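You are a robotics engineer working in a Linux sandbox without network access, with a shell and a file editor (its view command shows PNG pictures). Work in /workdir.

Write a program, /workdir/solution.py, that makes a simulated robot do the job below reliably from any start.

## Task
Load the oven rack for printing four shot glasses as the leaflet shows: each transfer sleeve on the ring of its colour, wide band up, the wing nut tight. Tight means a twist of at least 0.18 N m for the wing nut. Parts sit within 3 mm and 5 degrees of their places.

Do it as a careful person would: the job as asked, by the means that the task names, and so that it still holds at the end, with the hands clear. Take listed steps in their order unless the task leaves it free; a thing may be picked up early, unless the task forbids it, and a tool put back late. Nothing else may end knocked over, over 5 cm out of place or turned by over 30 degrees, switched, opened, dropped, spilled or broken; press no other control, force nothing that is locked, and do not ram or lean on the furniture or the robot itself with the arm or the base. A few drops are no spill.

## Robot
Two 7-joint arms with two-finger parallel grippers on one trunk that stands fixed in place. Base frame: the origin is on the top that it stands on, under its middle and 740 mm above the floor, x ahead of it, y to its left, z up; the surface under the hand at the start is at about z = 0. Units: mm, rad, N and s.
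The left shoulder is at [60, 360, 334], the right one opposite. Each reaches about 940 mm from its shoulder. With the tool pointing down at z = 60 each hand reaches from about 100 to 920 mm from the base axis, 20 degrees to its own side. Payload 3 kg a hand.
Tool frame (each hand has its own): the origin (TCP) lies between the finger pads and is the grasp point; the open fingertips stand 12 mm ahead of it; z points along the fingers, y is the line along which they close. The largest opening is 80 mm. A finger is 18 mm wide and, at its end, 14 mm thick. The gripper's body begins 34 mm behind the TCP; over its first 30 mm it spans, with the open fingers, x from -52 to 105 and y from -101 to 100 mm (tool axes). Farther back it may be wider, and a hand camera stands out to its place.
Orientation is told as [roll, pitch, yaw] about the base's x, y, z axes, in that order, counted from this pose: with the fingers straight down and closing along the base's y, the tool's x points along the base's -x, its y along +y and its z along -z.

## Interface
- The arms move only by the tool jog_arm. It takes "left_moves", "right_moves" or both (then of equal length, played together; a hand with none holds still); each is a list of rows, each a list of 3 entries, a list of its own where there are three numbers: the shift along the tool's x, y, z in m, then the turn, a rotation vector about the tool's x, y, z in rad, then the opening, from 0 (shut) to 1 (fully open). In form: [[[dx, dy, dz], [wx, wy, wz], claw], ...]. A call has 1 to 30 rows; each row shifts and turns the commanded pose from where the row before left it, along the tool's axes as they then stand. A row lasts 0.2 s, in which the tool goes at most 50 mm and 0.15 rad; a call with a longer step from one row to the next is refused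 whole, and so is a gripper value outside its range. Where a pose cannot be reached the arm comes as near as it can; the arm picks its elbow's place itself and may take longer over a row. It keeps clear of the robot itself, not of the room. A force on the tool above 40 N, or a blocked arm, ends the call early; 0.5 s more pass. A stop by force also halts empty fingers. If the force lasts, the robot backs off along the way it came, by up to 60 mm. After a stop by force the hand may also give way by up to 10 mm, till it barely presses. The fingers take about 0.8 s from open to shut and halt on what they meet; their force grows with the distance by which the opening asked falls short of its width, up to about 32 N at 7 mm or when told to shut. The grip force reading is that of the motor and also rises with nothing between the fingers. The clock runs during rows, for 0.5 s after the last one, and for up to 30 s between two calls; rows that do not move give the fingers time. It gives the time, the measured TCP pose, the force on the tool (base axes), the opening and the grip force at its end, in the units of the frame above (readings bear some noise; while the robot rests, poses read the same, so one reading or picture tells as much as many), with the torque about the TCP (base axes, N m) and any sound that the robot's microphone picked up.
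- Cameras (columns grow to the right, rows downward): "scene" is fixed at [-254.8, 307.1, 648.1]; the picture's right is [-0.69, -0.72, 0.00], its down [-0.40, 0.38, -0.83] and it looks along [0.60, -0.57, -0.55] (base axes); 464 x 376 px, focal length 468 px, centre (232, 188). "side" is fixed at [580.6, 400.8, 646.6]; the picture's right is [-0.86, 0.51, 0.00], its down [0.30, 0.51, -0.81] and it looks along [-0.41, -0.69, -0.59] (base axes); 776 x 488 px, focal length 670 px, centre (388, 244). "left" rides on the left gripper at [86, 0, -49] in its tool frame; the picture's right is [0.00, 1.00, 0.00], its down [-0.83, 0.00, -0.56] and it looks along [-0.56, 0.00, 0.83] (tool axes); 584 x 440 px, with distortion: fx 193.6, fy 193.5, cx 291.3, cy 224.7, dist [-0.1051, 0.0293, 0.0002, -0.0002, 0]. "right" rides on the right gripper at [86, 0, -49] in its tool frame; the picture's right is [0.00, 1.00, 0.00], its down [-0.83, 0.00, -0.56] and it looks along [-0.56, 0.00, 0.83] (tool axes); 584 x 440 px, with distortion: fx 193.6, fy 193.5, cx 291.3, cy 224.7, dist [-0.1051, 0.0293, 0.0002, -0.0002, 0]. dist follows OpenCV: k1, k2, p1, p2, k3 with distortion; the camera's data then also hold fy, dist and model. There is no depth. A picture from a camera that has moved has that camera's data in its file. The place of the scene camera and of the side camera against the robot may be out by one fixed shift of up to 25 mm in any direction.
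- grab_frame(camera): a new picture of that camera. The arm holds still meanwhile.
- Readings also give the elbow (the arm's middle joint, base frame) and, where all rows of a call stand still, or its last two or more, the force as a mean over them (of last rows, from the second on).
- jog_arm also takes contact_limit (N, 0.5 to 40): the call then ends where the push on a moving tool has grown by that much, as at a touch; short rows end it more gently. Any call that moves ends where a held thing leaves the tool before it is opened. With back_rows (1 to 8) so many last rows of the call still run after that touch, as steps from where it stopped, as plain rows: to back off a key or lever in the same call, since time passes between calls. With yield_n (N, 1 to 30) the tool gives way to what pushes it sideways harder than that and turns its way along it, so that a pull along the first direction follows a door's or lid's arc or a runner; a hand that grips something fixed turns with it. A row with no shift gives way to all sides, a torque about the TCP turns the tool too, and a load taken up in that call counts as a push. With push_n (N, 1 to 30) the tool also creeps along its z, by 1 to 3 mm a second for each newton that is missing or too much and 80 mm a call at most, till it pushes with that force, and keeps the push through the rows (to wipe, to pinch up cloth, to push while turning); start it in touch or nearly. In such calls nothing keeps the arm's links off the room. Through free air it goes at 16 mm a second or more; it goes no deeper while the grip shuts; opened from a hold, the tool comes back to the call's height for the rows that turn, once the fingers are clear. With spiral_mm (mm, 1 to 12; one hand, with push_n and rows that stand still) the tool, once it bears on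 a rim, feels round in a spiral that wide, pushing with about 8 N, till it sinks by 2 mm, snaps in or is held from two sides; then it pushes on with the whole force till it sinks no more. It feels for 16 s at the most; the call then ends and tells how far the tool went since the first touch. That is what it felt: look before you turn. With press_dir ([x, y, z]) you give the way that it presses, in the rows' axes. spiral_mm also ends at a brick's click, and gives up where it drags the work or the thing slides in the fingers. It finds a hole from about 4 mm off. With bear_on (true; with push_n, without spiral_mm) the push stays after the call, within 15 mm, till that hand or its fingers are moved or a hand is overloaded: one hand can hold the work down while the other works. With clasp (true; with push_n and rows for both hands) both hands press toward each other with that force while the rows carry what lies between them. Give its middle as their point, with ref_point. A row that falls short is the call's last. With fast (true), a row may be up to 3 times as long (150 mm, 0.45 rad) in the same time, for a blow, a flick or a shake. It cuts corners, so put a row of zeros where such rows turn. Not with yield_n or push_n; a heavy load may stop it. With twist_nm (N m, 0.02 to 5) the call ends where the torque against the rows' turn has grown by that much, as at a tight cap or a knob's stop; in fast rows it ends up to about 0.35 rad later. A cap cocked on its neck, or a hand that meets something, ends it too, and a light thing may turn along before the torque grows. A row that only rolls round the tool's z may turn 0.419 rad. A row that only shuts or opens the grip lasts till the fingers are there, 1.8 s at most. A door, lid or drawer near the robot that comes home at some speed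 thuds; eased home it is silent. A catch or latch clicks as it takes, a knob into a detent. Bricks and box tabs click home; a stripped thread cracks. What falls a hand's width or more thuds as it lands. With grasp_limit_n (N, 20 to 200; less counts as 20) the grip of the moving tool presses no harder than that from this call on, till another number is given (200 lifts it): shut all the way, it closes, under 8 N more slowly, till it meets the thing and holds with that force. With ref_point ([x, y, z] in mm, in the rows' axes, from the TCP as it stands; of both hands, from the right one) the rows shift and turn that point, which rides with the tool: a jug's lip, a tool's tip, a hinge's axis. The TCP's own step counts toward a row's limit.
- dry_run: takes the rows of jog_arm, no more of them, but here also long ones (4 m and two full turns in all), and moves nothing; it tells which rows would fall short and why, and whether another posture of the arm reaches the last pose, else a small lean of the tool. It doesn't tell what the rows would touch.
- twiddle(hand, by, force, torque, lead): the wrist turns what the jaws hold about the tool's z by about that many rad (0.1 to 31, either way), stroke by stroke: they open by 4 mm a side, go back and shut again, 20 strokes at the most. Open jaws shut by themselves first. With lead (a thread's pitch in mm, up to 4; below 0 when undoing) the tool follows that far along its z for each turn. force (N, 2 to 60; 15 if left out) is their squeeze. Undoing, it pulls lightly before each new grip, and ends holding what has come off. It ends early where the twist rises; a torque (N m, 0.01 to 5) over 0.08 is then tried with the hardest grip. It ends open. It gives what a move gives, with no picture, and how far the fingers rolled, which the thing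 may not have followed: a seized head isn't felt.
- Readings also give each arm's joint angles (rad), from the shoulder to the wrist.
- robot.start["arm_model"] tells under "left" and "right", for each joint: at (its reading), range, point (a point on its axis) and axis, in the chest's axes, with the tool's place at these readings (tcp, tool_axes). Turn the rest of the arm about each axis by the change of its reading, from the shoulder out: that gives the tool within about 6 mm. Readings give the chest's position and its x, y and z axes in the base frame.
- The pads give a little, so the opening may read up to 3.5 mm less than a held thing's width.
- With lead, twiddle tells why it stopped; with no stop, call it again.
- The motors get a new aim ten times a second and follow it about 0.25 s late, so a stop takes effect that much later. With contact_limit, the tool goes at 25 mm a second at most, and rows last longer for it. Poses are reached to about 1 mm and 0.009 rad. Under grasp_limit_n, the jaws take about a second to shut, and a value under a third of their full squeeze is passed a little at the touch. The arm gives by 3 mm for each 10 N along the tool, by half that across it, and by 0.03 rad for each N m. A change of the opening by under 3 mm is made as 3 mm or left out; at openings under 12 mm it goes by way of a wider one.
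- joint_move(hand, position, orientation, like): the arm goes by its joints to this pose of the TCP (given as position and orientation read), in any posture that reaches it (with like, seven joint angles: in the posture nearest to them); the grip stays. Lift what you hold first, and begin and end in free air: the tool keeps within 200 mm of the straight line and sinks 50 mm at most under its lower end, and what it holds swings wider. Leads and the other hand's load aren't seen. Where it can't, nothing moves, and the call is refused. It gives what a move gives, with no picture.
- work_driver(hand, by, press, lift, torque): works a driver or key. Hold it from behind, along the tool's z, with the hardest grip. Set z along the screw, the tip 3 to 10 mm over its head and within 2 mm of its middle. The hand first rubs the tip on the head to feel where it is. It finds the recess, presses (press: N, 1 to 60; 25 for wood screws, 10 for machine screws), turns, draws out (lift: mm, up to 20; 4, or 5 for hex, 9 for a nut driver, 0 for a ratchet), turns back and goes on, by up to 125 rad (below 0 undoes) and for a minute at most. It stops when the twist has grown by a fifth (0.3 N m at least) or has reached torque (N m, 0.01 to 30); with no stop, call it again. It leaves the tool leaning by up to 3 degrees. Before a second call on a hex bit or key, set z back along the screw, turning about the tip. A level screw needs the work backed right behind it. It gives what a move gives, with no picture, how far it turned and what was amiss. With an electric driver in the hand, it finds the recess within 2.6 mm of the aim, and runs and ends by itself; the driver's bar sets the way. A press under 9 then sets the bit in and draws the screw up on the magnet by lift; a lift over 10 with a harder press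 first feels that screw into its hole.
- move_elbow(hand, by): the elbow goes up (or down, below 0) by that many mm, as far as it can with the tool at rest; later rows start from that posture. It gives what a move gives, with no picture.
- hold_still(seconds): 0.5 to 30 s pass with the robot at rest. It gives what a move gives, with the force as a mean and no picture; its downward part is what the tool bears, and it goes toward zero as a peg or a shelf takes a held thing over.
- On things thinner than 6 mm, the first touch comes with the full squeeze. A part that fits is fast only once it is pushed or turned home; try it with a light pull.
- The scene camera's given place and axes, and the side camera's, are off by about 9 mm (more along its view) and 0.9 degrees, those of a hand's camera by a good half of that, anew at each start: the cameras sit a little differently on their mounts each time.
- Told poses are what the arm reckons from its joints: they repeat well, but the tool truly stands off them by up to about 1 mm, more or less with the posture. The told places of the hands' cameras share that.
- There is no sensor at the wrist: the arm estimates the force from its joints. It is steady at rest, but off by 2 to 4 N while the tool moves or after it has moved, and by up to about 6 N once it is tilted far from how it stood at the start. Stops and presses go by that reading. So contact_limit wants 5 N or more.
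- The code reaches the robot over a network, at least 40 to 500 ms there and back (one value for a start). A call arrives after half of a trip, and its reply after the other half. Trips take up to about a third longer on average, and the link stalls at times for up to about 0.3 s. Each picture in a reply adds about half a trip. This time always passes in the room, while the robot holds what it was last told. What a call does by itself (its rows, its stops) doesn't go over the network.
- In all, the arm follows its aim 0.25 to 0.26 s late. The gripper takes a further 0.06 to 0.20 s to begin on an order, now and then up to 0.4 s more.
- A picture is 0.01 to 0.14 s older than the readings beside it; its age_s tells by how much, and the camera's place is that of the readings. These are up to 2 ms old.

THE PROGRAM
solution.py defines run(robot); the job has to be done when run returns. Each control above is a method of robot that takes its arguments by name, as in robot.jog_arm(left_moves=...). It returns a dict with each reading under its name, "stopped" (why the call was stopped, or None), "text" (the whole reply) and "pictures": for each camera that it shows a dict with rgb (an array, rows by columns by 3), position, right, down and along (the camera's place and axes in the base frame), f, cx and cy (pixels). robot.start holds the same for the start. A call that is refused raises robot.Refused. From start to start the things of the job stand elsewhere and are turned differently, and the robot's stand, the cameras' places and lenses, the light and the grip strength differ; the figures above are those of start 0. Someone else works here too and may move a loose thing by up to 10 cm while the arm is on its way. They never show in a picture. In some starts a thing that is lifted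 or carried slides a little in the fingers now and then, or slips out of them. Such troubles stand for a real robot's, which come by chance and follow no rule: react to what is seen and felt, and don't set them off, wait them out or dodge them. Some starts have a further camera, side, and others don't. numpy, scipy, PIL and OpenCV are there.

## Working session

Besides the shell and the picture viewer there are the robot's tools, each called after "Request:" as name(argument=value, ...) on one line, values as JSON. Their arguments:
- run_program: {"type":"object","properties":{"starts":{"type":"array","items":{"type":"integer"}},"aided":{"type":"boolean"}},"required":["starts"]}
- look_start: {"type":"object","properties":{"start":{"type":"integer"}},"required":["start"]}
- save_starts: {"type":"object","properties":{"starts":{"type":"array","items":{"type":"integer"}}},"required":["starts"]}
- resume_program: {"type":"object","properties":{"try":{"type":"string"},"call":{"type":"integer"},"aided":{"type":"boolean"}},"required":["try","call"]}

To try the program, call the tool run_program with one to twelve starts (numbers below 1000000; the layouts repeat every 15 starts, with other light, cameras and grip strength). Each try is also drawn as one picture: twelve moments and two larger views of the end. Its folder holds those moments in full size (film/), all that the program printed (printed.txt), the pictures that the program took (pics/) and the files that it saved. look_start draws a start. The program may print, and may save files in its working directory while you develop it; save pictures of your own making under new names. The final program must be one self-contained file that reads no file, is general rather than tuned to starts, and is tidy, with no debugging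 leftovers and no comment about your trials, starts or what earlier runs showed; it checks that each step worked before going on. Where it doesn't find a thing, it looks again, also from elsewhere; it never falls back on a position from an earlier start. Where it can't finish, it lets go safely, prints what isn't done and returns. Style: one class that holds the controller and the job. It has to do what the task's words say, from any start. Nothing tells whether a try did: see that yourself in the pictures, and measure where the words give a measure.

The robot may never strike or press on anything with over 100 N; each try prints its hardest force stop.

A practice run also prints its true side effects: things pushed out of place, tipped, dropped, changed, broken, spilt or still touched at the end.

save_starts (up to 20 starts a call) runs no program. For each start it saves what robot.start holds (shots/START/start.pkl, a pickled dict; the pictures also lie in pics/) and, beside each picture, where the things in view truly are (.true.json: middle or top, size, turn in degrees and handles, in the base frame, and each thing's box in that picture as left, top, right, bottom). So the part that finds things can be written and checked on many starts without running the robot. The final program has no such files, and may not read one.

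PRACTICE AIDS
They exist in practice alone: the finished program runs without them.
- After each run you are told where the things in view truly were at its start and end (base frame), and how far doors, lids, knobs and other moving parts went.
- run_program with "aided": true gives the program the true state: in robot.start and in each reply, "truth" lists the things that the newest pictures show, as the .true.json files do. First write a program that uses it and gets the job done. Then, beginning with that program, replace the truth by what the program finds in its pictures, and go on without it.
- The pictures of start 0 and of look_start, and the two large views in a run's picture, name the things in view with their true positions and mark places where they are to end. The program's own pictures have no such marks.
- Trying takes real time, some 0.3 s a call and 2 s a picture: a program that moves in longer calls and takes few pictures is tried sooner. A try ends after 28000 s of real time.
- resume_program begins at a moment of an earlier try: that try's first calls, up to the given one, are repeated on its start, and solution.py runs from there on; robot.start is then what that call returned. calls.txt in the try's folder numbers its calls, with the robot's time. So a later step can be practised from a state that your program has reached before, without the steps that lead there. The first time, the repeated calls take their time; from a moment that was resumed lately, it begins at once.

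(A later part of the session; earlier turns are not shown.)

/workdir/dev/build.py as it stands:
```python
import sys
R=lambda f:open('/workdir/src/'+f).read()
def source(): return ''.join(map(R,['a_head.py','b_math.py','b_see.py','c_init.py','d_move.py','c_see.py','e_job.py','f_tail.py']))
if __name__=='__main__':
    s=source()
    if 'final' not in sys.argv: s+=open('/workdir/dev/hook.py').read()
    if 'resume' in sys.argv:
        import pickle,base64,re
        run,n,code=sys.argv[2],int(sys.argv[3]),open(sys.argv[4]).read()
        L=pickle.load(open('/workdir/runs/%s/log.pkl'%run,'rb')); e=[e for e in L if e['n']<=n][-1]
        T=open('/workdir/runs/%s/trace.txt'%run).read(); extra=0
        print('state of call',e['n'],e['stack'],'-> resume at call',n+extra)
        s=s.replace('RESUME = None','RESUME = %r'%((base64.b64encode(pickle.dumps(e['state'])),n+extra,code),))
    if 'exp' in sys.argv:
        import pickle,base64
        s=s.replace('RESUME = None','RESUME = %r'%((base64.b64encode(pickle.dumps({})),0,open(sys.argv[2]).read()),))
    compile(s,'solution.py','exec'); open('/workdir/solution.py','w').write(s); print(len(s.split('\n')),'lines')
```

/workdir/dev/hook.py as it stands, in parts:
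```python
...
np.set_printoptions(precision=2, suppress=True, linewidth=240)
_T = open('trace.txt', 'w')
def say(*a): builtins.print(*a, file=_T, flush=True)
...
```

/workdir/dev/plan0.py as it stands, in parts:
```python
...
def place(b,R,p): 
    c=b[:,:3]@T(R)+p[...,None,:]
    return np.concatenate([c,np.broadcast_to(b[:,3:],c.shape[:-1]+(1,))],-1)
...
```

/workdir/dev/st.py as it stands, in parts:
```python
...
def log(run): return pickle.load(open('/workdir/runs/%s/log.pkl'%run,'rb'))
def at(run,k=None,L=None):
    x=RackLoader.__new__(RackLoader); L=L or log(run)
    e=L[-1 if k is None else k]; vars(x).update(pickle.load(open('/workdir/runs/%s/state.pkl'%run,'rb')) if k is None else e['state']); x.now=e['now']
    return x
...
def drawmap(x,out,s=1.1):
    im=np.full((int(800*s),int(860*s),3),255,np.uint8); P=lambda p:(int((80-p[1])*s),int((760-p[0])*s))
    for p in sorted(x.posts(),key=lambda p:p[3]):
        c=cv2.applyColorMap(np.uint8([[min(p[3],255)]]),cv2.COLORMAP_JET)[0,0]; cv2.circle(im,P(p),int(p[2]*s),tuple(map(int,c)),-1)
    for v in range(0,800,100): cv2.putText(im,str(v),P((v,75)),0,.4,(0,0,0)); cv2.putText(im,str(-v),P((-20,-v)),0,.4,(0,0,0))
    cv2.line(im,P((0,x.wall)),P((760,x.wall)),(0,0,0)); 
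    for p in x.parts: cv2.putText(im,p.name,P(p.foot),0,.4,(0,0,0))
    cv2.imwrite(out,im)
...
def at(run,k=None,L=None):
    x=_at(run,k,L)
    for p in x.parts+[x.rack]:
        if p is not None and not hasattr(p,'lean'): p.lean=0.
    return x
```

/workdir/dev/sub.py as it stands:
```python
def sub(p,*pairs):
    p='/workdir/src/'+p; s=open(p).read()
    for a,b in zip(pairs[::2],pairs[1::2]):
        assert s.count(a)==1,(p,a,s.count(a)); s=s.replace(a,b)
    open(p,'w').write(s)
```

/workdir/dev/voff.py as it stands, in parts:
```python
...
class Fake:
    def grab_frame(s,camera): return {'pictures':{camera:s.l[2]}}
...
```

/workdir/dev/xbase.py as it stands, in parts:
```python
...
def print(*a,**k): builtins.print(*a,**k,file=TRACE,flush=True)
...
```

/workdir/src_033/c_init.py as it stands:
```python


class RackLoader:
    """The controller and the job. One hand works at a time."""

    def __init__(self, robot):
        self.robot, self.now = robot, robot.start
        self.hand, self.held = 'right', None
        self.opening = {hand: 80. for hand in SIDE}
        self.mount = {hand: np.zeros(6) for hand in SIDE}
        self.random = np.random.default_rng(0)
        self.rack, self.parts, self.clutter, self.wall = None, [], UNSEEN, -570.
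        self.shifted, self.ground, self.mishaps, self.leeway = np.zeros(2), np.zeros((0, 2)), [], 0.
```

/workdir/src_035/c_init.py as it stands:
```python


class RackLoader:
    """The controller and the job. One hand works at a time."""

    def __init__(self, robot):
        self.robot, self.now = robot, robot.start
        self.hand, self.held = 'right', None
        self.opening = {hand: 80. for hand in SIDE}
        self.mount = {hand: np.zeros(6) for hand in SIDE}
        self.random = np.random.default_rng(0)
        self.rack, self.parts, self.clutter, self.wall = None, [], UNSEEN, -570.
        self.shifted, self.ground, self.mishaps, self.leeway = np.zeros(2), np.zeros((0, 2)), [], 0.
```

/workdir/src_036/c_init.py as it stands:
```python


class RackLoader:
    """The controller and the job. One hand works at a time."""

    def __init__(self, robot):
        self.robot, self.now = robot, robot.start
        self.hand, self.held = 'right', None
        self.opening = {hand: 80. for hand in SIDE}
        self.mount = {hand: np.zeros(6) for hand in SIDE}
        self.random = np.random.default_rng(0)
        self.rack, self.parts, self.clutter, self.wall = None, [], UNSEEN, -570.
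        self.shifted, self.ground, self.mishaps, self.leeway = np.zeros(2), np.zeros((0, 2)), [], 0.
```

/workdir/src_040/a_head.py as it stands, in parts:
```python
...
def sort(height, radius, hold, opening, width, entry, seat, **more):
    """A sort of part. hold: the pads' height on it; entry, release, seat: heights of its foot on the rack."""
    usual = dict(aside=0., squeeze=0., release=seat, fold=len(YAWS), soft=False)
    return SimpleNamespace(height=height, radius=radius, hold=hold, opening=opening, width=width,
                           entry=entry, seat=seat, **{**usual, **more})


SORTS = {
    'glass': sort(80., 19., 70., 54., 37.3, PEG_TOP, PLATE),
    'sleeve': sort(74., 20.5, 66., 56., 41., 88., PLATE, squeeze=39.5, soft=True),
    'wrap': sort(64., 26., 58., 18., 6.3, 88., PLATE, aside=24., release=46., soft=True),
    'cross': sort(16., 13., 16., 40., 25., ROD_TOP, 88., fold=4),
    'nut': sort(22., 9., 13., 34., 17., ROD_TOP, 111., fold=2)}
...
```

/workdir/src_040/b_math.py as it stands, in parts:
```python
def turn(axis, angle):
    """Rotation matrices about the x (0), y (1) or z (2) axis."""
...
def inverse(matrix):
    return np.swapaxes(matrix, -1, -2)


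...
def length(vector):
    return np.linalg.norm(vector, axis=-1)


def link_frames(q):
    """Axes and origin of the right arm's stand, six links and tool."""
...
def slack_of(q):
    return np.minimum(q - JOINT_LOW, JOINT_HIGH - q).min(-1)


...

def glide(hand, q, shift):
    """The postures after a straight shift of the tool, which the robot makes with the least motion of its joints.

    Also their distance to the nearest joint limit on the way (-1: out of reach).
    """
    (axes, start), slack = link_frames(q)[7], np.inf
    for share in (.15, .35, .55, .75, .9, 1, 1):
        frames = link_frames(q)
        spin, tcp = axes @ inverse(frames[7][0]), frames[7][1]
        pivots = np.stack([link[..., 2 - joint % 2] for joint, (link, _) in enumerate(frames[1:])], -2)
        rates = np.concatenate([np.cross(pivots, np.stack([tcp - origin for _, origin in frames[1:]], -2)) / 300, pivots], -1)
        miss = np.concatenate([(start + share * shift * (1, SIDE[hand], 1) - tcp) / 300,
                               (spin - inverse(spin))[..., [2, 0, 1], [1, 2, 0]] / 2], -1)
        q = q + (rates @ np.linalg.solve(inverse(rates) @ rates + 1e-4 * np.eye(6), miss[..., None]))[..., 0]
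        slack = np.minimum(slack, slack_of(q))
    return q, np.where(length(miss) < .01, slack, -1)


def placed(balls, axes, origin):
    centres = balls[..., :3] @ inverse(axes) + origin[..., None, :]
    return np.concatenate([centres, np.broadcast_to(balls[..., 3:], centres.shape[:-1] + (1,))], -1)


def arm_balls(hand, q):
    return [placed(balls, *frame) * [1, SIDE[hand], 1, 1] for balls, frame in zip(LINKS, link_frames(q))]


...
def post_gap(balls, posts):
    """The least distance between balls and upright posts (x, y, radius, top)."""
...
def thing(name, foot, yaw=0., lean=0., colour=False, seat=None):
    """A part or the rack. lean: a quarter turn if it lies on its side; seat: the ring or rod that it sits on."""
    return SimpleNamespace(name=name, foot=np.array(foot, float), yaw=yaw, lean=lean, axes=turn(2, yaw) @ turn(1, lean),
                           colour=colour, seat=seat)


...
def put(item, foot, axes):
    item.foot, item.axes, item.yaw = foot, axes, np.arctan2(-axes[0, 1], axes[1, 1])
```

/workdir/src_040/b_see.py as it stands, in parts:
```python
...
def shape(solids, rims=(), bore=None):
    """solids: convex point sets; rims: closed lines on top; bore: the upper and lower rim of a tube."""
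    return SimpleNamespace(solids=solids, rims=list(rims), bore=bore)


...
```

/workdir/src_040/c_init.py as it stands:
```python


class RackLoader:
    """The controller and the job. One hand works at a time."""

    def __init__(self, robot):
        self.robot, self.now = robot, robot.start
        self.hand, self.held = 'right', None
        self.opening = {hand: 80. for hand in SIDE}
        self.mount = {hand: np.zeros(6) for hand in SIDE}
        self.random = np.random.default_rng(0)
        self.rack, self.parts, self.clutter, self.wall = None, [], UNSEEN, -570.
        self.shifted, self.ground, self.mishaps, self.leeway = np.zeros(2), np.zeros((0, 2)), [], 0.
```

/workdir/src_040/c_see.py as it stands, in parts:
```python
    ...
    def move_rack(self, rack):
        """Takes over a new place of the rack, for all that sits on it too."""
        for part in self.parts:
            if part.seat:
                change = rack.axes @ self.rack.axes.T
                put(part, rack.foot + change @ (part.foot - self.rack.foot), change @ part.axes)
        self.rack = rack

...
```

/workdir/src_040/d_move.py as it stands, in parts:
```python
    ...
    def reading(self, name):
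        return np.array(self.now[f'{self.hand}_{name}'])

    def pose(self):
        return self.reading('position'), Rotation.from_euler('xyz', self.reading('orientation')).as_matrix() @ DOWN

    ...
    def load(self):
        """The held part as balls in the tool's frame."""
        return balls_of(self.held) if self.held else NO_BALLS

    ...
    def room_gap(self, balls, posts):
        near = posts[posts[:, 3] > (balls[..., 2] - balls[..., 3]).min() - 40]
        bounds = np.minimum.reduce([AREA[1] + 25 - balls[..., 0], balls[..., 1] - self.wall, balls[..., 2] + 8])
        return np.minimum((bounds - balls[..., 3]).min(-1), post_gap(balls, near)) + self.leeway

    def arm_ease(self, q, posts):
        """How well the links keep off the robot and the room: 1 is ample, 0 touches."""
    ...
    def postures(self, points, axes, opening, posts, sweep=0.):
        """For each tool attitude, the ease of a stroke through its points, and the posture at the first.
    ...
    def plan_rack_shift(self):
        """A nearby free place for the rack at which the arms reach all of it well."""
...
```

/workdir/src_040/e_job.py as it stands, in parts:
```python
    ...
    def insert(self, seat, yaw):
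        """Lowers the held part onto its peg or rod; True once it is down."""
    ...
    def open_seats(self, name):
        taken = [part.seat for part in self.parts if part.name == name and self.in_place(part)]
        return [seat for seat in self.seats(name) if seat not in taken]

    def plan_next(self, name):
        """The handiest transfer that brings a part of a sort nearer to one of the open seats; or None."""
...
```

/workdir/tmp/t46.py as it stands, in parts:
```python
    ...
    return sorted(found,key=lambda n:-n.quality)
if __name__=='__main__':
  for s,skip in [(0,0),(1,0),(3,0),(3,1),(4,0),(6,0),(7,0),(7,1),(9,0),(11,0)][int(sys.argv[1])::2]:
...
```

```bash
cd /workdir; cat > tmp/t52.py <<'E'
import sys; sys.path.insert(0,'/workdir/dev')
from st import *
L=log('040_start112'); x=at('040_start112',68,L)
print(x.wall, x.leeway)
q=x.reading('joint angles'); print(q)
tcp,axes=x.pose()
q2,_=glide('right',q[None],(np.array([443.1,-492.1,107.4])-tcp)[None]); q2=q2[0]; print(q2)
posts=x.posts()
for qq in (q,q2):
    links=arm_balls('right',qq)
    for i,l in enumerate(links): 
        print(i,'gap %.0f'%x.room_gap(l,posts),'wallgap %.0f'%(l[:,1]-l[:,3]-x.wall).min(), 'post %.0f'%post_gap(l,posts), l[(l[:,1]-l[:,3]).argmin()])
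    print(x.arm_ease(qq[None],posts))
drawmap(x,'/workdir/tmp/map.png')
cv2.imwrite('/workdir/tmp/v.png',np.hstack([L[k]['picture']['rgb'][...,::-1] for k in (69,68)]))
E
python tmp/t52.py
```

```text
-590.5 0.0
[-1.36 -0.2   1.31  2.62 -0.58  0.79 -0.92]
[-2.21 -0.26  2.06  2.63 -0.71  0.57 -0.82]
0 gap -50 wallgap 156 post 59 [ -20. -360.   34.   75.]
1 gap 96 wallgap 159 post 102 [ -10.42 -374.99  334.     57.  ]
2 gap 188 wallgap 188 post 203 [ 130.42 -345.01  334.     57.  ]
3 gap 219 wallgap 219 post 440 [  50.52 -315.46  564.55   56.  ]
4 gap 176 wallgap 176 post 420 [ 126.55 -358.77  658.6    56.  ]
5 gap 208 wallgap 208 post 191 [ 276.05 -326.15  573.38   56.  ]
6 gap 132 wallgap 170 post 132 [ 404.17 -370.96  375.45   50.  ]
7 gap 59 wallgap 74 post 59 [ 443.55 -496.6   273.39   20.  ]
[4.31]
0 gap -50 wallgap 156 post 59 [ -20. -360.   34.   75.]
1 gap 96 wallgap 174 post 102 [  60. -360.  144.   56.]
2 gap 130 wallgap 130 post 214 [ 117.69 -403.08  334.     57.  ]
3 gap 223 wallgap 223 post 418 [  96.48 -311.14  560.95   56.  ]
4 gap 173 wallgap 173 post 380 [ 182.48 -361.71  641.89   56.  ]
5 gap 171 wallgap 171 post 139 [ 369.57 -369.4   289.57   50.  ]
6 gap 112 wallgap 129 post 111 [ 397.42 -411.13  312.11   50.  ]
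7 gap 41 wallgap 41 post 44 [ 432.55 -529.6   206.09   20.  ]
[3.01]
```

```bash
cd /workdir; sed -n 214,221p runs/040_start112/calls.txt | cut -c1-200; cat > solution.py <<'E'
def run(robot):
    s = robot.start
    print(s['text'])
    for c in ('scene', 'side', 'left', 'right'):
        try: robot.grab_frame(camera=c)
        except robot.Refused as e: print(e)
E
```

```text
214 253.3 s grab_frame
215 279.3 s joint_move
216 280.1 s jog_arm
217 280.2 s grab_frame
218 282.7 s jog_arm
219 283.5 s jog_arm
220 284.2 s jog_arm
221 285.7 s jog_arm
```

Request:
resume_program(try="040_start112", call=218)

```text
start 112: the program ran to its end; ended at 283 s after 4 calls; force stops 0; side effects: none; picture: runs/041_start112/film.png
truly, at the start (base frame, mm): oven rack middle [255.0, -291.0, 59.0], turned -81.0 degrees; white shot glass middle [211.0, -423.0, 40.0], turned -88.0 degrees; sunrise transfer sleeve middle [434.0, -406.0, 37.0], turned -114.0 degrees; silicone wrap middle [104.0, -204.0, 32.0], turned -76.0 degrees; white shot glass middle [290.0, -426.0, 40.0], turned -90.0 degrees; flower transfer sleeve middle [181.0, -501.0, 37.0], turned -49.0 degrees; silicone wrap middle [118.0, -63.0, 32.0], turned -85.0 degrees; white shot glass middle [441.0, -341.0, 40.0], turned -79.0 degrees; mountain transfer sleeve middle [371.0, -494.0, 37.0], turned -80.0 degrees; silicone wrap middle [346.0, -138.0, 32.0], turned -78.0 degrees; white shot glass middle [509.0, -333.0, 40.0], turned -90.0 degrees; wave transfer sleeve middle [265.0, -536.0, 37.0], turned -31.0 degrees; silicone wrap middle [250.0, -89.0, 32.0], turned -108.0 degrees; hold-down cross middle [461.0, -130.0, 8.0], turned -85.0 degrees; wing nut middle [424.0, -261.0, 11.0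], turned -49.0 degrees; shipping label middle [412.0, 35.0, 75.0], turned -90.0 degrees
truly, at the end (base frame, mm): oven rack middle [270.0, -291.0, 59.0], turned -81.0 degrees; white shot glass middle [305.0, -242.0, 48.0], turned -4.0 degrees; sunrise transfer sleeve middle [221.0, -255.0, 45.0], turned -112.0 degrees; silicone wrap middle [104.0, -204.0, 32.0], turned -76.0 degrees; white shot glass middle [319.0, -326.0, 48.0], turned -59.0 degrees; flower transfer sleeve middle [181.0, -501.0, 37.0], turned -49.0 degrees; silicone wrap middle [118.0, -63.0, 32.0], turned -85.0 degrees; white shot glass middle [221.0, -255.0, 48.0], turned -79.0 degrees; mountain transfer sleeve middle [441.0, -500.0, 37.0], turned -79.0 degrees; silicone wrap middle [346.0, -138.0, 32.0], turned -78.0 degrees; white shot glass middle [234.0, -339.0, 48.0], turned 84.0 degrees; wave transfer sleeve middle [265.0, -536.0, 37.0], turned -31.0 degrees; silicone wrap middle [250.0, -89.0, 32.0], turned -108.0 degrees; hold-down cross middle [461.0, -130.0, 8.0], turned -85.0 degrees; wing nut middle [424.0, -261.0, 11.0], turned -49.0 degrees; leaflet middle [628.0, -232.0, 139.0], turned -90.0 degrees
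t: 282.7
left_position: [301.4, 360.1, 563.5]
left_orientation: [0.002, 0.461, 0.002]
left_force: [0.0, -0.7, -0.6]
left_wrist_torque: [0.04, 0.14, -0.02]
left_width: 80.0
left_finger_force: 0.0
left_joint angles: [0.0, -0.599, 0.0, 1.998, 0.0, 2.201, 0.002]
left_elbow: [-50.0, 360.0, 642.0]
right_position: [443.1, -492.3, 107.4]
right_orientation: [0.002, 0.598, 1.309]
right_force: [0.8, 0.5, -1.6]
right_wrist_torque: [-0.13, 0.03, -0.17]
right_width: 56.3
right_finger_force: 0.2
right_joint angles: [-1.251, 0.284, 1.068, 2.571, -1.178, 0.942, -0.524]
right_elbow: [167.9, -457.8, 625.9]
right joints allow a turn about the tool's z of: [2.618, -3.142]
the right forearm leant on something, up to 65 N
chest position: [-0.0, -0.1, 334.2]
chest axes: [[1.0, 0.0, 0.0], [0.0, 1.0, 0.0], [0.0, 0.0, 1.0]]
hardest press of base, trunk or arm so far: 44 N
stops so far: 1
stopped in row 5 (right hand): the arm was blocked (forearm on something outside); the commanded pose is now the measured one
```

```bash
cd /workdir; cat >> tmp/t52.py <<'E'
print('real')
qq=np.array([-1.251, 0.284, 1.068, 2.571, -1.178, 0.942, -0.524])
links=arm_balls('right',qq)
for i,l in enumerate(links): 
    print(i,'gap %.0f'%x.room_gap(l,posts),'wallgap %.0f'%(l[:,1]-l[:,3]-x.wall).min(), 'post %.0f'%post_gap(l,posts), l[(l[:,1]-l[:,3]).argmin()])
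print(links[5]); print(x.arm_ease(qq[None],posts))
import glob
ims=[cv2.imread(f) for f in sorted(glob.glob('/workdir/runs/041_start112/pics/*.png'))[-4:]]
print(sorted(glob.glob('/workdir/runs/041_start112/pics/*.png'))[-4:])
cv2.imwrite('/workdir/tmp/v.png',np.hstack([cv2.resize(i,(int(i.shape[1]*480/i.shape[0]),480)) for i in ims]))
E
python dev/build.py; python tmp/t52.py | sed -n '/real/,$p'
```

```text
1676 lines
real
0 gap -50 wallgap 156 post 59 [ -20. -360.   34.   75.]
1 gap 96 wallgap 151 post 102 [  -8.35 -382.63  334.     57.  ]
2 gap 124 wallgap 124 post 203 [  76.74 -410.54  516.39   56.  ]
3 gap 112 wallgap 112 post 440 [  80.7  -422.51  559.59   56.  ]
4 gap 24 wallgap 24 post 404 [ 157.65 -510.75  612.45   56.  ]
5 gap 73 wallgap 73 post 165 [ 305.57 -461.26  532.77   56.  ]
6 gap 111 wallgap 112 post 110 [ 414.45 -428.75  321.38   50.  ]
7 gap 41 wallgap 41 post 44 [ 432.91 -529.39  206.4    20.  ]
[[ 305.57 -461.26  532.77   56.  ]
 [ 311.38 -442.7   487.53   50.  ]
 [ 301.72 -416.13  446.9    40.  ]
 [ 308.81 -404.76  414.46   38.67]
 [ 315.91 -393.38  382.02   37.33]
 [ 323.   -382.01  349.58   36.  ]
 [ 356.06 -378.87  298.97   50.  ]
 [ 374.31 -394.46  305.97   50.  ]]
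[-0.04]
['/workdir/runs/041_start112/pics/249_scene.png', '/workdir/runs/041_start112/pics/250_side.png', '/workdir/runs/041_start112/pics/251_left.png', '/workdir/runs/041_start112/pics/252_right.png']
```

View /workdir/runs/041_start112/film.png

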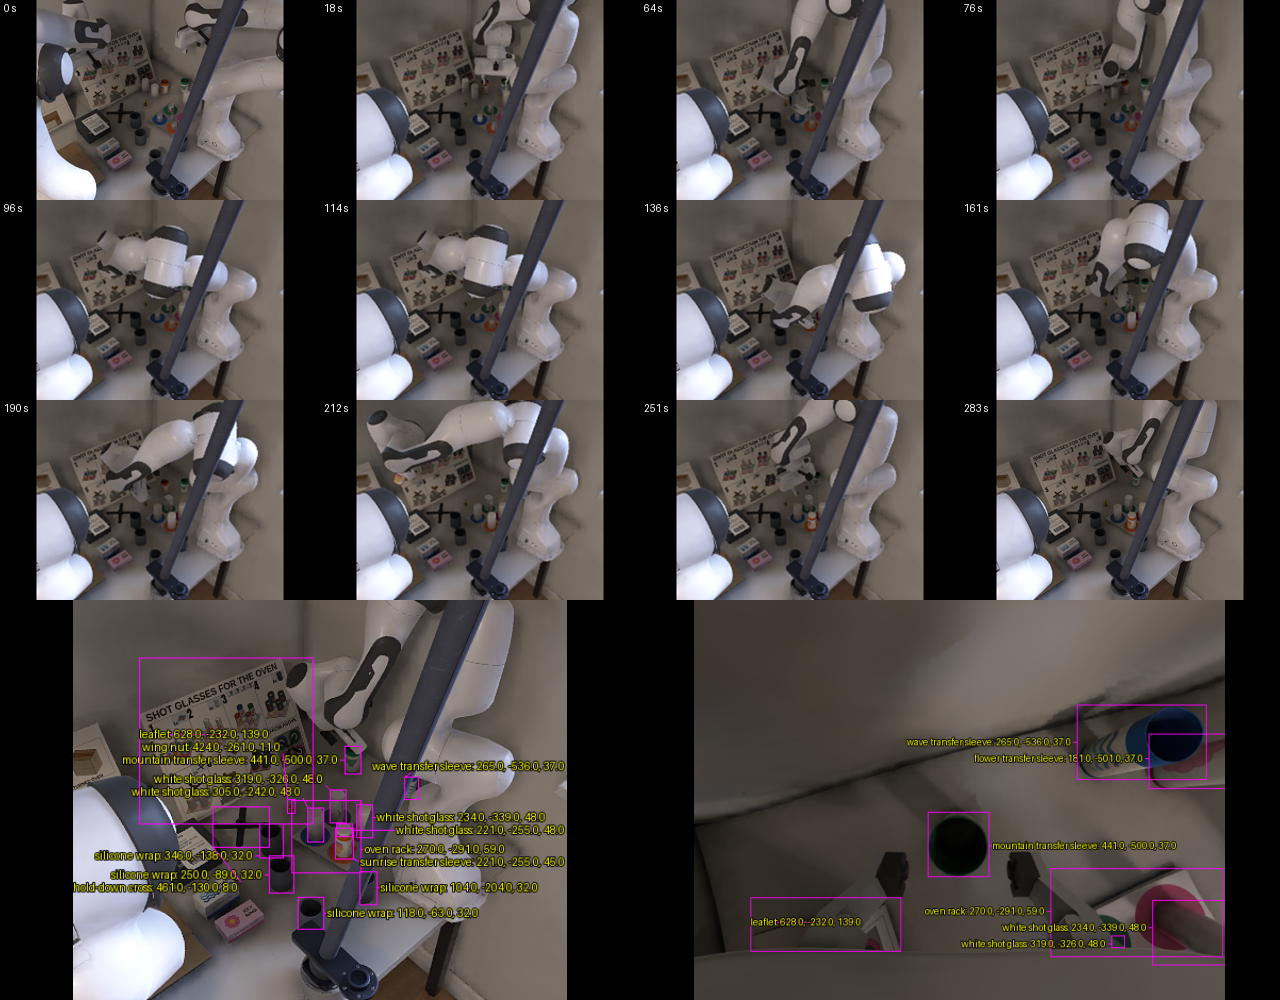

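```bash
cd /workdir; ls runs/*/log.pkl | wc -l; du -sh runs; df -h /workdir | tail -1; cat > tmp/t53.py <<'E'
import sys,glob,re; sys.path.insert(0,'/workdir/dev')
from st import *
data=[]
for f in sorted(glob.glob('/workdir/runs/0[34]*/log.pkl')):
    run=f.split('/')[-2]
    try: L=log(run); T=open(f.replace('log.pkl','trace.txt')).read()
    except Exception as e: continue
    joints=set(int(m) for m in re.findall(r'#(\d+) joint',T))
    for a,b in zip(L,L[1:]):
        if any(n in joints for n in range(a['n'],b['n'])) or a['state']['hand']!='right' or b['state']['hand']!='right': continue
        if b['n']-a['n']>3: continue
        qa,qb=(np.array(e['now']['right_joint angles']) for e in (a,b))
        pa,pb=(np.array(e['now']['right_position']) for e in (a,b))
        oa,ob=(Rotation.from_euler('xyz',e['now']['right_orientation']) for e in (a,b))
        if length(pa-pb)>20: data.append((run,b['n'],qa,qb,pb-pa,(oa.inv()*ob).magnitude(),b['stack'][-2:]))
pickle.dump(data,open('/workdir/tmp/glides.pkl','wb')); print(len(data))
E
python tmp/t53.py
```

```text
140
15G	runs
/dev/vda        252G   18G   65G  22% /
1696
```

```bash
cd /workdir; cat > tmp/t54.py <<'E'
import sys,glob,re; sys.path.insert(0,'/workdir/dev')
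from st import *
D=[d for d in pickle.load(open('/workdir/tmp/glides.pkl','rb')) if d[5]<.05]
qa=np.array([d[2] for d in D]); qb=np.array([d[3] for d in D]); sh=np.array([d[4] for d in D])
qp,sl=glide('right',qa,sh)
el=lambda q: link_frames(q)[4][1]
err=length(el(qp)-el(qb)); big=abs(qp-qa).max(-1); real=abs(qb-qa).max(-1)
print(len(D),np.percentile(err,[50,90,97,99,100]))
for lo,hi in ((0,.2),(.2,.3),(.3,.4),(.4,.5),(.5,.6),(.6,.7),(.7,2)):
    m=(big>=lo)&(big<hi); print(lo,hi,m.sum(),np.percentile(err[m],[50,90,99,100]) if m.any() else '')
for i in np.argsort(-err)[:25]:
    print(D[i][0],D[i][1],'err %.0f'%err[i],(el(qb[i])-el(qp[i])).round(),'sh',sh[i].round(),'q',qa[i].round(1),'pred',(qp-qa)[i].round(1),'real',(qb-qa)[i].round(1))
E
python tmp/t54.py
```

```text
1635 [  2.67   8.79  19.62  34.63 328.32]
0 0.2 676 [ 3.38  7.95 19.83 25.06]
0.2 0.3 320 [  1.87   4.79  24.53 183.64]
0.3 0.4 315 [ 1.76  4.03 25.61 26.62]
0.4 0.5 98 [  1.78   8.02 217.9  328.32]
0.5 0.6 78 [  4.01  14.49  98.18 212.16]
0.6 0.7 53 [ 5.17 11.9  30.92 33.5 ]
0.7 2 95 [  9.22  38.05 119.87 181.18]
033_start41 157 err 328 [  35. -322.   52.] sh [-33. -24. -80.] q [-1.5 -0.4  1.1  2.7 -0.3  0.8 -0.9] pred [ 0.3 -0.4 -0.   0.4  0.3 -0.3 -0.2] real [-0.4  0.6  0.2 -0.  -0.8  0.1  0.5]
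033_start50 64 err 214 [ -59. -206.    1.] sh [-31. -26. -79.] q [-1.9  0.1  1.7  2.5 -0.6  1.2 -0.4] pred [-0.3 -0.5  0.3  0.1  0.4 -0.4 -0.3] real [ 0.4  0.2 -0.6  0.1 -0.3 -0.1  0.2]
040_start117 272 err 212 [-171.  125.    6.] sh [-10. -39. -82.] q [-0.4 -0.2  1.4  2.6 -0.   1.2 -0.3] pred [ 0.   0.5 -0.2  0.1 -0.6 -0.1  0.5] real [-0.6 -0.2  0.6  0.1  0.2 -0.3 -0.1]
040_start116 53 err 184 [ 89. 161.  -2.] sh [-31. -25. -80.] q [-2.1  0.3  1.9  2.6 -0.8  1.3 -0.3] pred [ 0.1 -0.  -0.3  0.1 -0.3 -0.2  0.2] real [ 0.  -0.6 -0.1  0.1  0.4 -0.5 -0.3]
040_start117 81 err 181 [ -19. -158.   86.] sh [-23. -32. -80.] q [-2.1  0.3  1.9  2.6 -0.9  1.2 -0.4] pred [ 0.2 -1.1 -0.1  0.1  1.3 -0.7 -1. ] real [-0.1 -0.6 -0.   0.1  0.3 -0.6 -0.3]
034_start57 66 err 116 [ -21. -105.   44.] sh [-24. -32. -80.] q [-2.1  0.3  1.9  2.6 -0.9  1.2 -0.4] pred [ 0.2 -0.9 -0.3  0.1  1.4 -0.9 -1. ] real [-0.1 -0.6 -0.   0.1  0.3 -0.6 -0.2]
040_start122 229 err 114 [-27. 111.  -8.] sh [-21. -35. -80.] q [-1.3 -0.1  1.4  2.6 -0.4  1.  -0.7] pred [-1.8 -0.1  1.7  0.1 -0.4 -0.3  0.3] real [-0.7 -0.2  0.6  0.1  0.1 -0.3 -0.1]
031_start9 92 err 96 [-17. -93. -18.] sh [-10. -38. -81.] q [-1.4 -0.2  1.3  2.6 -0.7  0.9 -0.8] pred [ 1.   0.4 -1.1 -0.  -0.4 -0.   0.3] real [ 0.1  0.6 -0.2 -0.1 -0.6  0.2  0.4]
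035_start72 64 err 92 [ -3. -88.  28.] sh [-24. -32. -81.] q [-2.1  0.3  1.9  2.6 -0.9  1.2 -0.4] pred [ 0.2 -0.8 -0.3  0.2  1.1 -0.8 -0.8] real [-0.1 -0.6 -0.   0.1  0.3 -0.6 -0.3]
034_start57 250 err 87 [-59.  53.  35.] sh [-12. -37. -83.] q [-0.4 -0.2  1.4  2.5 -0.1  1.2 -0.3] pred [-0.1  0.7 -0.1  0.1 -0.7  0.   0.6] real [ 0.1  0.5 -0.3  0.1 -0.5 -0.1  0.4]
034_start61 359 err 74 [-35.  59. -26.] sh [  -1.    0. -124.] q [-1.4  0.5  1.9  2.7  1.9 -0.2  0.6] pred [-0.5 -0.9  0.5 -0.   0.3  0.8 -0. ] real [-0.2 -1.1  0.2  0.   0.3  1.   0.1]
034_start59 88 err 64 [-23. -59.  -9.] sh [-37.  16. -80.] q [-1.8 -0.3  1.3  2.6  0.1  1.2 -0.3] pred [-0.5  0.3  0.5  0.2 -0.2 -0.3  0.2] real [-0.1  0.5  0.   0.1 -0.5 -0.2  0.4]
035_start72 180 err 51 [51. -4. -5.] sh [-32. -24. -82.] q [-1.5 -0.4  1.1  2.8 -0.3  0.9 -0.9] pred [-1.1  0.6  0.8  0.  -0.8  0.1  0.6] real [-0.4  0.6  0.2 -0.  -0.8  0.   0.6]
032_start42 164 err 43 [ -4. -42. -10.] sh [-33. -24. -81.] q [-1.5 -0.4  1.1  2.8 -0.3  0.9 -0.9] pred [-1.1  0.4  0.9  0.  -0.7 -0.1  0.5] real [-0.4  0.5  0.2 -0.  -0.8  0.   0.5]
032_start43 77 err 38 [  0.  37. -10.] sh [ -3. -40. -80.] q [-1.1 -0.3  1.2  2.7 -0.5  0.7 -1. ] pred [-1.   0.   0.9 -0.  -0.3 -0.2  0.3] real [-0.9 -0.1  0.7  0.  -0.2 -0.3  0.1]
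031_start11 26 err 38 [ 2. 36. 12.] sh [-27. -28. -80.] q [-1.3 -0.3  1.1  2.7 -0.2  0.9 -0.8] pred [-0.3  0.6  0.1  0.  -0.8  0.1  0.6] real [-0.3  0.5  0.1  0.  -0.7 -0.   0.5]
031_start9 513 err 35 [ 18. -29.   7.] sh [  1.  -2. -83.] q [-1.5  0.5  2.1  2.8  2.4  0.   0. ] pred [ 0.4 -0.7 -0.3  0.1 -0.2  0.7  0.5] real [ 0.4 -0.6 -0.3  0.1 -0.1  0.6  0.4]
035_start74 247 err 33 [15. 27. 13.] sh [-22. -33. -80.] q [-1.6 -0.2  1.3  2.6 -0.8  0.9 -0.8] pred [-0.   0.7 -0.1 -0.1 -0.7  0.3  0.4] real [ 0.1  0.6 -0.2 -0.1 -0.6  0.2  0.4]
033_start41 391 err 31 [ 11. -25.  14.] sh [  32.  -24. -129.] q [-1.3 -0.1  1.5  2.7  2.3 -0.3  1.6] pred [-0.7 -0.6  0.8 -0.1  0.   0.5  0.3] real [-0.8 -0.5  0.8 -0.1  0.1  0.5  0.1]
034_start59 64 err 29 [ -2. -27.  10.] sh [-10. -37. -80.] q [-2.   0.4  2.   2.8 -1.2  1.4 -0.5] pred [ 0.1 -0.8 -0.2  0.   0.3 -0.8 -0.1] real [ 0.  -0.7 -0.1  0.   0.2 -0.7 -0. ]
035_start74 395 err 29 [ -9.  24. -12.] sh [   7.   39. -123.] q [-1.1 -0.6  1.2  2.8  1.4  1.1  0.7] pred [-0.7  0.1  0.9 -0.1  0.4 -0.2 -0.3] real [-0.6 -0.   0.9 -0.1  0.4 -0.1 -0.3]
040_start118 66 err 29 [ 2. 28. -7.] sh [  0. -40. -80.] q [-2.   0.4  2.   2.7 -1.1  1.1 -0.7] pred [-0.2 -0.6  0.   0.   0.2 -0.6 -0.1] real [-0.1 -0.7 -0.1  0.   0.3 -0.7 -0.2]
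035_start77 115 err 28 [ 4. -5. 27.] sh [-75.  30. -79.] q [-1.8 -1.4  1.5  2.7  0.8  1.9 -1. ] pred [ 0.2  0.   0.3  0.2  0.3 -0.1  0. ] real [ 0.2  0.1  0.2  0.3  0.3 -0.2  0.1]
034_start68 172 err 27 [ 3. -7. 25.] sh [-36.  20. -81.] q [-2.1 -1.5  1.5  2.8  0.9  1.7 -1.3] pred [ 0.1  0.1  0.3  0.1  0.3 -0.1  0. ] real [ 0.   0.1  0.3  0.1  0.3 -0.2  0. ]
033_start48 343 err 27 [ 5. -6. 25.] sh [-36. -18. -80.] q [ 1.4  1.5 -1.6  2.8  1.   1.3 -1.9] pred [-0.1 -0.1  0.3  0.   0.3 -0.2 -0.1] real [-0.1 -0.1  0.3  0.   0.3 -0.3 -0. ]
```

```bash
cd /workdir; cat > tmp/t55.py <<'E'
import sys,glob,re; sys.path.insert(0,'/workdir/dev')
from st import *
D=[d for d in pickle.load(open('/workdir/tmp/glides.pkl','rb')) if d[5]<.05]
D.append(('112',218,np.array([-1.36,-0.2,1.31,2.62,-0.58,0.79,-0.92]),np.array([-1.251, 0.284, 1.068, 2.571, -1.178, 0.942, -0.524]),np.array([443.1,-492.1,107.4])-[454.1,-459.1,174.7],0,''))
qa=np.array([d[2] for d in D]); qb=np.array([d[3] for d in D]); sh=np.array([d[4] for d in D])
el=lambda q: link_frames(q)[4][1]
def gl(q,shift,shares,damp,scale=300,cap=9,W=np.ones(7)):
    (axes,start)=link_frames(q)[7]; smin=np.inf
    for share in shares:
        frames = link_frames(q)
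        spin, tcp = axes @ inverse(frames[7][0]), frames[7][1]
        pivots = np.stack([link[..., 2 - joint % 2] for joint, (link, _) in enumerate(frames[1:])], -2)
        rates = np.concatenate([np.cross(pivots, np.stack([tcp - origin for _, origin in frames[1:]], -2)) / scale, pivots], -1)*W[:,None]
        miss = np.concatenate([(start + share * shift - tcp) / scale,(spin - inverse(spin))[..., [2, 0, 1], [1, 2, 0]] / 2], -1)
        JJ=inverse(rates) @ rates
        smin=np.minimum(smin,np.sqrt(np.maximum(np.linalg.eigvalsh(JJ)[...,0],0)))
        dq=(rates @ np.linalg.solve(JJ + damp * np.eye(6), miss[..., None]))[..., 0]*W
        q=q+dq*np.minimum(1,cap/(abs(dq).max(-1,keepdims=True)+1e-9))
    return q,smin,length(miss)
def rep(tag,*a,**k):
    qp,smin,miss=gl(qa,sh,*a,**k); err=length(el(qp)-el(qb))
    print(tag,np.percentile(err,[50,90,97,99,100]),'>30:',(err>30).sum(),'>60:',(err>60).sum(),'miss',(miss>.01).sum(),'last %.0f'%err[-1]); return qp,smin,err
if __name__=='__main__':
    S7=(.15,.35,.55,.75,.9,1,1)
    for damp in (1e-4,1e-3,3e-3,1e-2,3e-2):
        rep('7 %g'%damp,S7,damp)
        rep('40 %g'%damp,list(np.linspace(0,1,41)[1:])+[1]*4,damp)
        rep('5x8 %g'%damp,np.repeat(np.linspace(0,1,6)[1:],8),damp)
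    for cap in (.1,.2,.3):
        for damp in (1e-4,1e-3,3e-3): rep('cap %g %g'%(cap,damp),S7+(1,),damp,cap=cap)
    qp,smin,err=rep('ref',list(np.linspace(0,1,41)[1:])+[1]*4,1e-3)
    for lo,hi in ((0,.02),(.02,.04),(.04,.06),(.06,.08),(.08,.12),(.12,.2),(.2,2)):
        m=(smin>=lo)&(smin<hi); print(lo,hi,m.sum(),np.percentile(err[m],[50,90,99,100]) if m.any() else '')
    print(smin[-1])
E
python tmp/t55.py
```

```text
7 0.0001 [  2.67   8.8   20.1   36.78 328.32] >30: 20 >60: 13 miss 24 last 158
40 0.0001 [  2.77   7.1   11.67  25.02 213.33] >30: 7 >60: 7 miss 0 last 180
5x8 0.0001 [  2.72   8.74  17.22  26.3  209.15] >30: 12 >60: 8 miss 0 last 180
7 0.001 [  2.67   8.64  18.15  26.61 208.62] >30: 13 >60: 9 miss 24 last 175
40 0.001 [  2.78   7.09  11.58  25.02 207.55] >30: 7 >60: 7 miss 0 last 180
5x8 0.001 [  2.69   8.31  16.16  25.24 208.33] >30: 9 >60: 6 miss 0 last 179
7 0.003 [  2.66   8.63  16.98  25.75 210.11] >30: 11 >60: 10 miss 21 last 190
40 0.003 [  2.77   7.1   11.58  25.02 207.74] >30: 7 >60: 7 miss 0 last 180
5x8 0.003 [  2.63   8.02  14.54  25.14 208.04] >30: 8 >60: 7 miss 0 last 180
7 0.01 [  2.68   8.44  18.51  31.87 204.72] >30: 19 >60: 11 miss 42 last 176
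40 0.01 [  2.77   7.17  11.97  25.01 208.06] >30: 7 >60: 7 miss 1 last 180
5x8 0.01 [  2.55   7.29  12.51  25.17 207.48] >30: 7 >60: 7 miss 0 last 180
7 0.03 [  2.84   8.81  23.37  75.02 259.96] >30: 29 >60: 18 miss 194 last 146
40 0.03 [  2.78   7.27  14.15  26.11 254.29] >30: 10 >60: 8 miss 6 last 179
5x8 0.03 [  2.6    7.09  14.54  25.79 253.93] >30: 12 >60: 9 miss 10 last 179
cap 0.1 0.0001 [  2.58   8.12  24.97  47.8  207.2 ] >30: 27 >60: 9 miss 115 last 180
cap 0.1 0.001 [  2.59   8.14  24.72  48.29 206.63] >30: 29 >60: 9 miss 114 last 179
cap 0.1 0.003 [  2.6    8.08  25.14  45.91 205.52] >30: 29 >60: 8 miss 116 last 178
cap 0.2 0.0001 [  2.64   8.2   14.26  25.27 208.76] >30: 8 >60: 7 miss 11 last 180
cap 0.2 0.001 [  2.64   8.14  14.2   25.27 208.94] >30: 9 >60: 7 miss 14 last 179
cap 0.2 0.003 [  2.63   8.18  13.98  25.55 212.99] >30: 9 >60: 8 miss 14 last 179
cap 0.3 0.0001 [  2.66   8.66  16.43  25.54 217.88] >30: 8 >60: 8 miss 12 last 181
cap 0.3 0.001 [  2.65   8.32  16.49  25.54 213.92] >30: 9 >60: 7 miss 13 last 180
cap 0.3 0.003 [  2.65   8.47  16.43  25.55 217.16] >30: 9 >60: 8 miss 13 last 183
ref [  2.78   7.09  11.58  25.02 207.55] >30: 7 >60: 7 miss 0 last 180
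0 0.02 7 [120.38 197.67 206.48 207.46]
0.02 0.04 9 [  5.06  50.21 191.81 207.55]
0.04 0.06 9 [  4.28  41.65 166.14 179.97]
0.06 0.08 9 [2.68 5.28 7.67 7.93]
0.08 0.12 47 [ 2.89  7.07 20.99 22.68]
0.12 0.2 142 [ 3.48  8.69 19.75 23.13]
0.2 2 1413 [ 2.72  6.79 22.88 27.87]
0.04697935836698166
```

```bash
cd /workdir; cat > tmp/t56.py <<'E'
import sys; sys.path.insert(0,'/workdir/tmp')
from t55 import *
for shares,damp,cap in (((.15,.35,.55,.75,.9,1,1),1e-4,9),((.15,.35,.55,.75,.9,1,1),1e-3,9),((.15,.3,.45,.6,.75,.9,1,1),1e-3,.25)):
    qp,smin,err=rep('c',shares,damp,cap=cap)
    for lo,hi in ((0,.04),(.04,.06),(.06,.08),(.08,.1),(.1,.12),(.12,.15),(.15,.2),(.2,2)):
        m=(smin>=lo)&(smin<hi); print('  ',lo,hi,m.sum(),np.percentile(err[m],[50,90,100]) if m.any() else '', (err[m]>30).sum())
    print(np.sort(smin[err>30]).round(3))
J=np.random.rand(5000,7,6); JJ=inverse(J)@J
t=time.time(); np.linalg.eigvalsh(JJ); print(time.time()-t)
t=time.time(); np.linalg.solve(JJ,J[:,0,:,None]); print(time.time()-t)
t=time.time(); np.linalg.inv(JJ); print(time.time()-t)
t=time.time(); link_frames(np.random.rand(5000,7)); print(time.time()-t)
E
python tmp/t56.py
```

```text
c [  2.67   8.8   20.1   36.78 328.32] >30: 20 >60: 13 miss 24 last 158
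   0 0.04 13 [ 96.04 206.45 328.32] 13
   0.04 0.06 14 [ 13.37 129.75 214.49] 4
   0.06 0.08 13 [12.26 27.15 38.34] 1
   0.08 0.1 16 [11.09 25.33 73.52] 2
   0.1 0.12 28 [ 3.83 12.52 23.28] 0
   0.12 0.15 29 [ 8.23 19.02 25.04] 0
   0.15 0.2 124 [ 3.69 13.18 28.85] 0
   0.2 2 1399 [ 2.48  6.87 27.92] 0
[0.01 0.01 0.01 0.02 0.02 0.02 0.02 0.02 0.03 0.03 0.03 0.04 0.04 0.04 0.05 0.06 0.06 0.07 0.08 0.1 ]
c [  2.67   8.64  18.15  26.61 208.62] >30: 13 >60: 9 miss 24 last 175
   0 0.04 13 [ 47.95 147.65 208.62] 8
   0.04 0.06 12 [  9.17  78.95 174.75] 3
   0.06 0.08 17 [ 12.27  26.41 200.32] 1
   0.08 0.1 15 [10.43 23.66 76.03] 1
   0.1 0.12 26 [ 3.47 10.87 20.86] 0
   0.12 0.15 31 [ 7.87 19.03 24.37] 0
   0.15 0.2 124 [ 3.69 12.75 27.52] 0
   0.2 2 1398 [ 2.48  6.87 27.92] 0
[0.   0.02 0.03 0.03 0.03 0.03 0.04 0.04 0.04 0.05 0.05 0.06 0.09]
c [  2.59   7.72  13.82  25.43 208.74] >30: 9 >60: 9 miss 22 last 184
   0 0.04 11 [ 23.82 110.5  190.69] 5
   0.04 0.06 13 [  6.42 172.24 208.74] 3
   0.06 0.08 19 [  6.14  12.35 184.27] 1
   0.08 0.1 16 [ 5.07 15.39 25.06] 0
   0.1 0.12 26 [ 3.51  8.77 19.32] 0
   0.12 0.15 32 [ 6.57 13.73 19.11] 0
   0.15 0.2 117 [ 2.86 10.4  23.82] 0
   0.2 2 1402 [ 2.42  6.73 27.71] 0
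[0.01 0.01 0.03 0.03 0.03 0.04 0.05 0.05 0.06]
0.009793758392333984
0.002550363540649414
0.0042934417724609375
0.00427556037902832
```

```bash
cd /workdir; python - <<'E'
import sys; sys.path.insert(0,'/workdir/dev')
from sub import sub
sub('b_math.py','''    Also their distance to the nearest joint limit on the way (-1: out of reach).
''','''    Also their distance on the way to the nearest joint limit or singular posture, where the elbow may swing anywhere
    (-1: out of reach).
''','''        q = q + (rates @ np.linalg.solve(inverse(rates) @ rates + 1e-4 * np.eye(6), miss[..., None]))[..., 0]
        slack = np.minimum(slack, slack_of(q))
''','''        square = inverse(rates) @ rates + 1e-3 * np.eye(6)
        q = q + (rates @ np.linalg.solve(square, miss[..., None]))[..., 0]
        slack = np.minimum(slack, np.minimum(slack_of(q), 1.5 * np.sqrt(np.linalg.eigvalsh(square)[..., 0]) - .11))
''')
E
cat dev/build.py; cat > tmp/t57.py <<'E'
import sys,glob; sys.path.insert(0,'/workdir/dev')
from st import *
old=sys.argv[1]=='old'
if old:
    s=open('/workdir/src_040/b_math.py').read(); exec(s[s.index('def glide'):s.index('def placed')],RackLoader.postures.__globals__)
for run in sys.argv[2:]:
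    L=log(run); e=next(e for e in L if 'fetch' in e['stack']); x=at(run,L.index(e) if False else [i for i,f in enumerate(L) if f is e][0],L); del L
    x.held=None; out=[]; t=time.time()
    for name in SORTS:
        to=x.plan_rack_shift() if name not in('nut','glass') else None
        if to is not None:
            x.shifted=x.shifted+to-x.rack.foot[:2]; x.move_rack(thing('rack',(*to,0),x.rack.yaw))
        for k in range(8):
            if not x.open_seats(name): break
            for lee in (0,2,4):
                x.leeway=lee; plan=x.plan_next(name)
                if plan: break
            x.leeway=0
            if not plan: out.append('NONE-'+name); break
            p,g,h=plan; out.append('%s%.2f%s'%('' if g.seat else 'R',h.ease,'L'*(lee//2)))
            yaw=g.yaw if name=='cross' else h.place.yaw+p.yaw-h.pick.yaw
            put(p,g.foot,turn(2,yaw)); p.seat=g.seat; p.lean=0; x.now=dict(x.now); x.now['right_joint angles']=h.place.q.tolist()
    print(run,' '.join(out),'%.0fs'%(time.time()-t),flush=True)
E
R=$(ls runs | grep 040_); (OMP_NUM_THREADS=1 python tmp/t57.py old $R > tmp/o_old.txt 2>&1 &); OMP_NUM_THREADS=1 timeout 570 python tmp/t57.py new $R > tmp/o_new.txt 2>&1; paste -d'\n' tmp/o_old.txt tmp/o_new.txt
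```

```text
import sys
R=lambda f:open('/workdir/src/'+f).read()
def source(): return ''.join(map(R,['a_head.py','b_math.py','b_see.py','c_init.py','d_move.py','c_see.py','e_job.py','f_tail.py']))
if __name__=='__main__':
    s=source()
    if 'final' not in sys.argv: s+=open('/workdir/dev/hook.py').read()
    if 'resume' in sys.argv:
        import pickle,base64,re
        run,n,code=sys.argv[2],int(sys.argv[3]),open(sys.argv[4]).read()
        L=pickle.load(open('/workdir/runs/%s/log.pkl'%run,'rb')); e=[e for e in L if e['n']<=n][-1]
        T=open('/workdir/runs/%s/trace.txt'%run).read(); extra=0
        print('state of call',e['n'],e['stack'],'-> resume at call',n+extra)
        s=s.replace('RESUME = None','RESUME = %r'%((base64.b64encode(pickle.dumps(e['state'])),n+extra,code),))
    if 'exp' in sys.argv:
        import pickle,base64
        s=s.replace('RESUME = None','RESUME = %r'%((base64.b64encode(pickle.dumps({})),0,open(sys.argv[2]).read()),))
    compile(s,'solution.py','exec'); open('/workdir/solution.py','w').write(s); print(len(s.split('\n')),'lines')
040_start112 0.93 1.13 1.36 0.77 0.74 1.35 0.65 0.32 1.11 0.99 1.15 0.90 1.20 1.33 18s
040_start112 0.93 1.13 1.36 0.77 0.74 1.35 0.65 0.32 1.11 0.99 1.15 0.89 1.20 1.33 19s
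040_start113 0.76 0.64 1.37 1.37 0.58 0.61 1.32 1.27 1.20 0.99 1.18 1.12 1.33 1.07 9s
040_start113 0.81 0.65 1.37 1.37 0.58 0.61 1.32 1.27 1.20 1.00 1.18 1.12 1.33 1.07 10s
040_start114 0.54 0.60 1.36 1.37 0.51 1.24 1.34 0.43 0.83 0.82 1.34 1.18 1.28 1.05 20s
040_start114 0.54 0.60 1.36 1.37 0.51 1.24 1.34 0.43 0.83 0.82 1.34 1.18 1.24 1.04 21s
040_start115 0.89 0.89 1.17 0.99 0.61 0.71 1.35 1.34 0.71 1.23 1.27 1.14 1.31 1.07 9s
040_start115 0.89 0.89 1.17 0.99 0.60 0.68 1.35 1.34 0.71 1.23 1.27 1.14 1.28 1.01 10s
040_start116 0.77 1.21 1.38 0.71 0.67 1.31 0.98 R0.55 0.83 0.90 1.36 1.34 0.90 1.26 0.96 22s
040_start116 0.66 1.22 1.38 0.71 0.67 1.31 0.99 0.27 0.90 1.35 1.34 0.90 1.22 0.17 81s
040_start117 0.82 1.02 0.99 1.36 0.60 1.32 1.36 0.43 0.82 1.31 1.27 1.00 1.36 1.31 12s
040_start117 0.68 1.02 0.99 1.36 0.60 1.32 1.34 0.47 0.82 1.31 1.27 1.00 1.36 1.31 13s
040_start118 0.70 0.99 1.37 1.36 0.55 1.27 1.29 0.20 0.71 1.27 1.33 0.90 1.30 0.83 36s
040_start118 0.53 0.98 1.37 1.36 0.55 1.27 1.29 0.20 0.71 1.27 1.33 0.90 1.30 0.83 39s
040_start119 0.57 1.10 1.38 0.91 0.53 1.31 1.04 0.40 0.61 1.35 1.33 1.15 1.32 0.93 19s
040_start119 0.56 1.11 1.38 0.91 0.53 1.31 1.04 0.40 0.61 1.35 1.33 1.15 1.32 0.93 19s
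040_start120 0.59 0.95 1.36 0.72 0.95 1.33 1.14 R0.52 0.28 0.69 1.21 0.91 1.38 1.11 1.27 29s
040_start120 0.59 0.95 1.36 0.72 0.95 1.33 1.14 R0.52 0.28 0.69 1.21 0.91 1.38 1.11 1.27 32s
040_start121 0.54 0.85 0.94 1.01 0.61 1.36 1.29 0.49 1.18 1.17 1.35 0.65 1.26 1.17 18s
040_start121 0.54 0.85 0.94 1.01 0.61 1.36 1.29 0.49 1.18 1.17 1.35 0.65 1.24 0.55 19s
040_start122 0.94 1.01 1.36 0.73 0.57 1.00 1.34 1.37 0.65 1.32 1.37 0.74 1.31 1.01 8s
040_start122 0.94 1.01 1.36 0.73 0.57 1.00 1.34 1.37 0.65 1.32 1.37 0.74 1.31 1.01 9s
040_start123 1.07 0.93 1.38 0.72 0.54 0.99 1.34 1.31 0.66 1.24 1.25 0.90 1.29 1.05 9s
040_start123 1.07 0.93 1.38 0.72 0.54 0.99 1.34 1.31 0.66 1.24 1.25 0.90 1.29 1.05 10s
```

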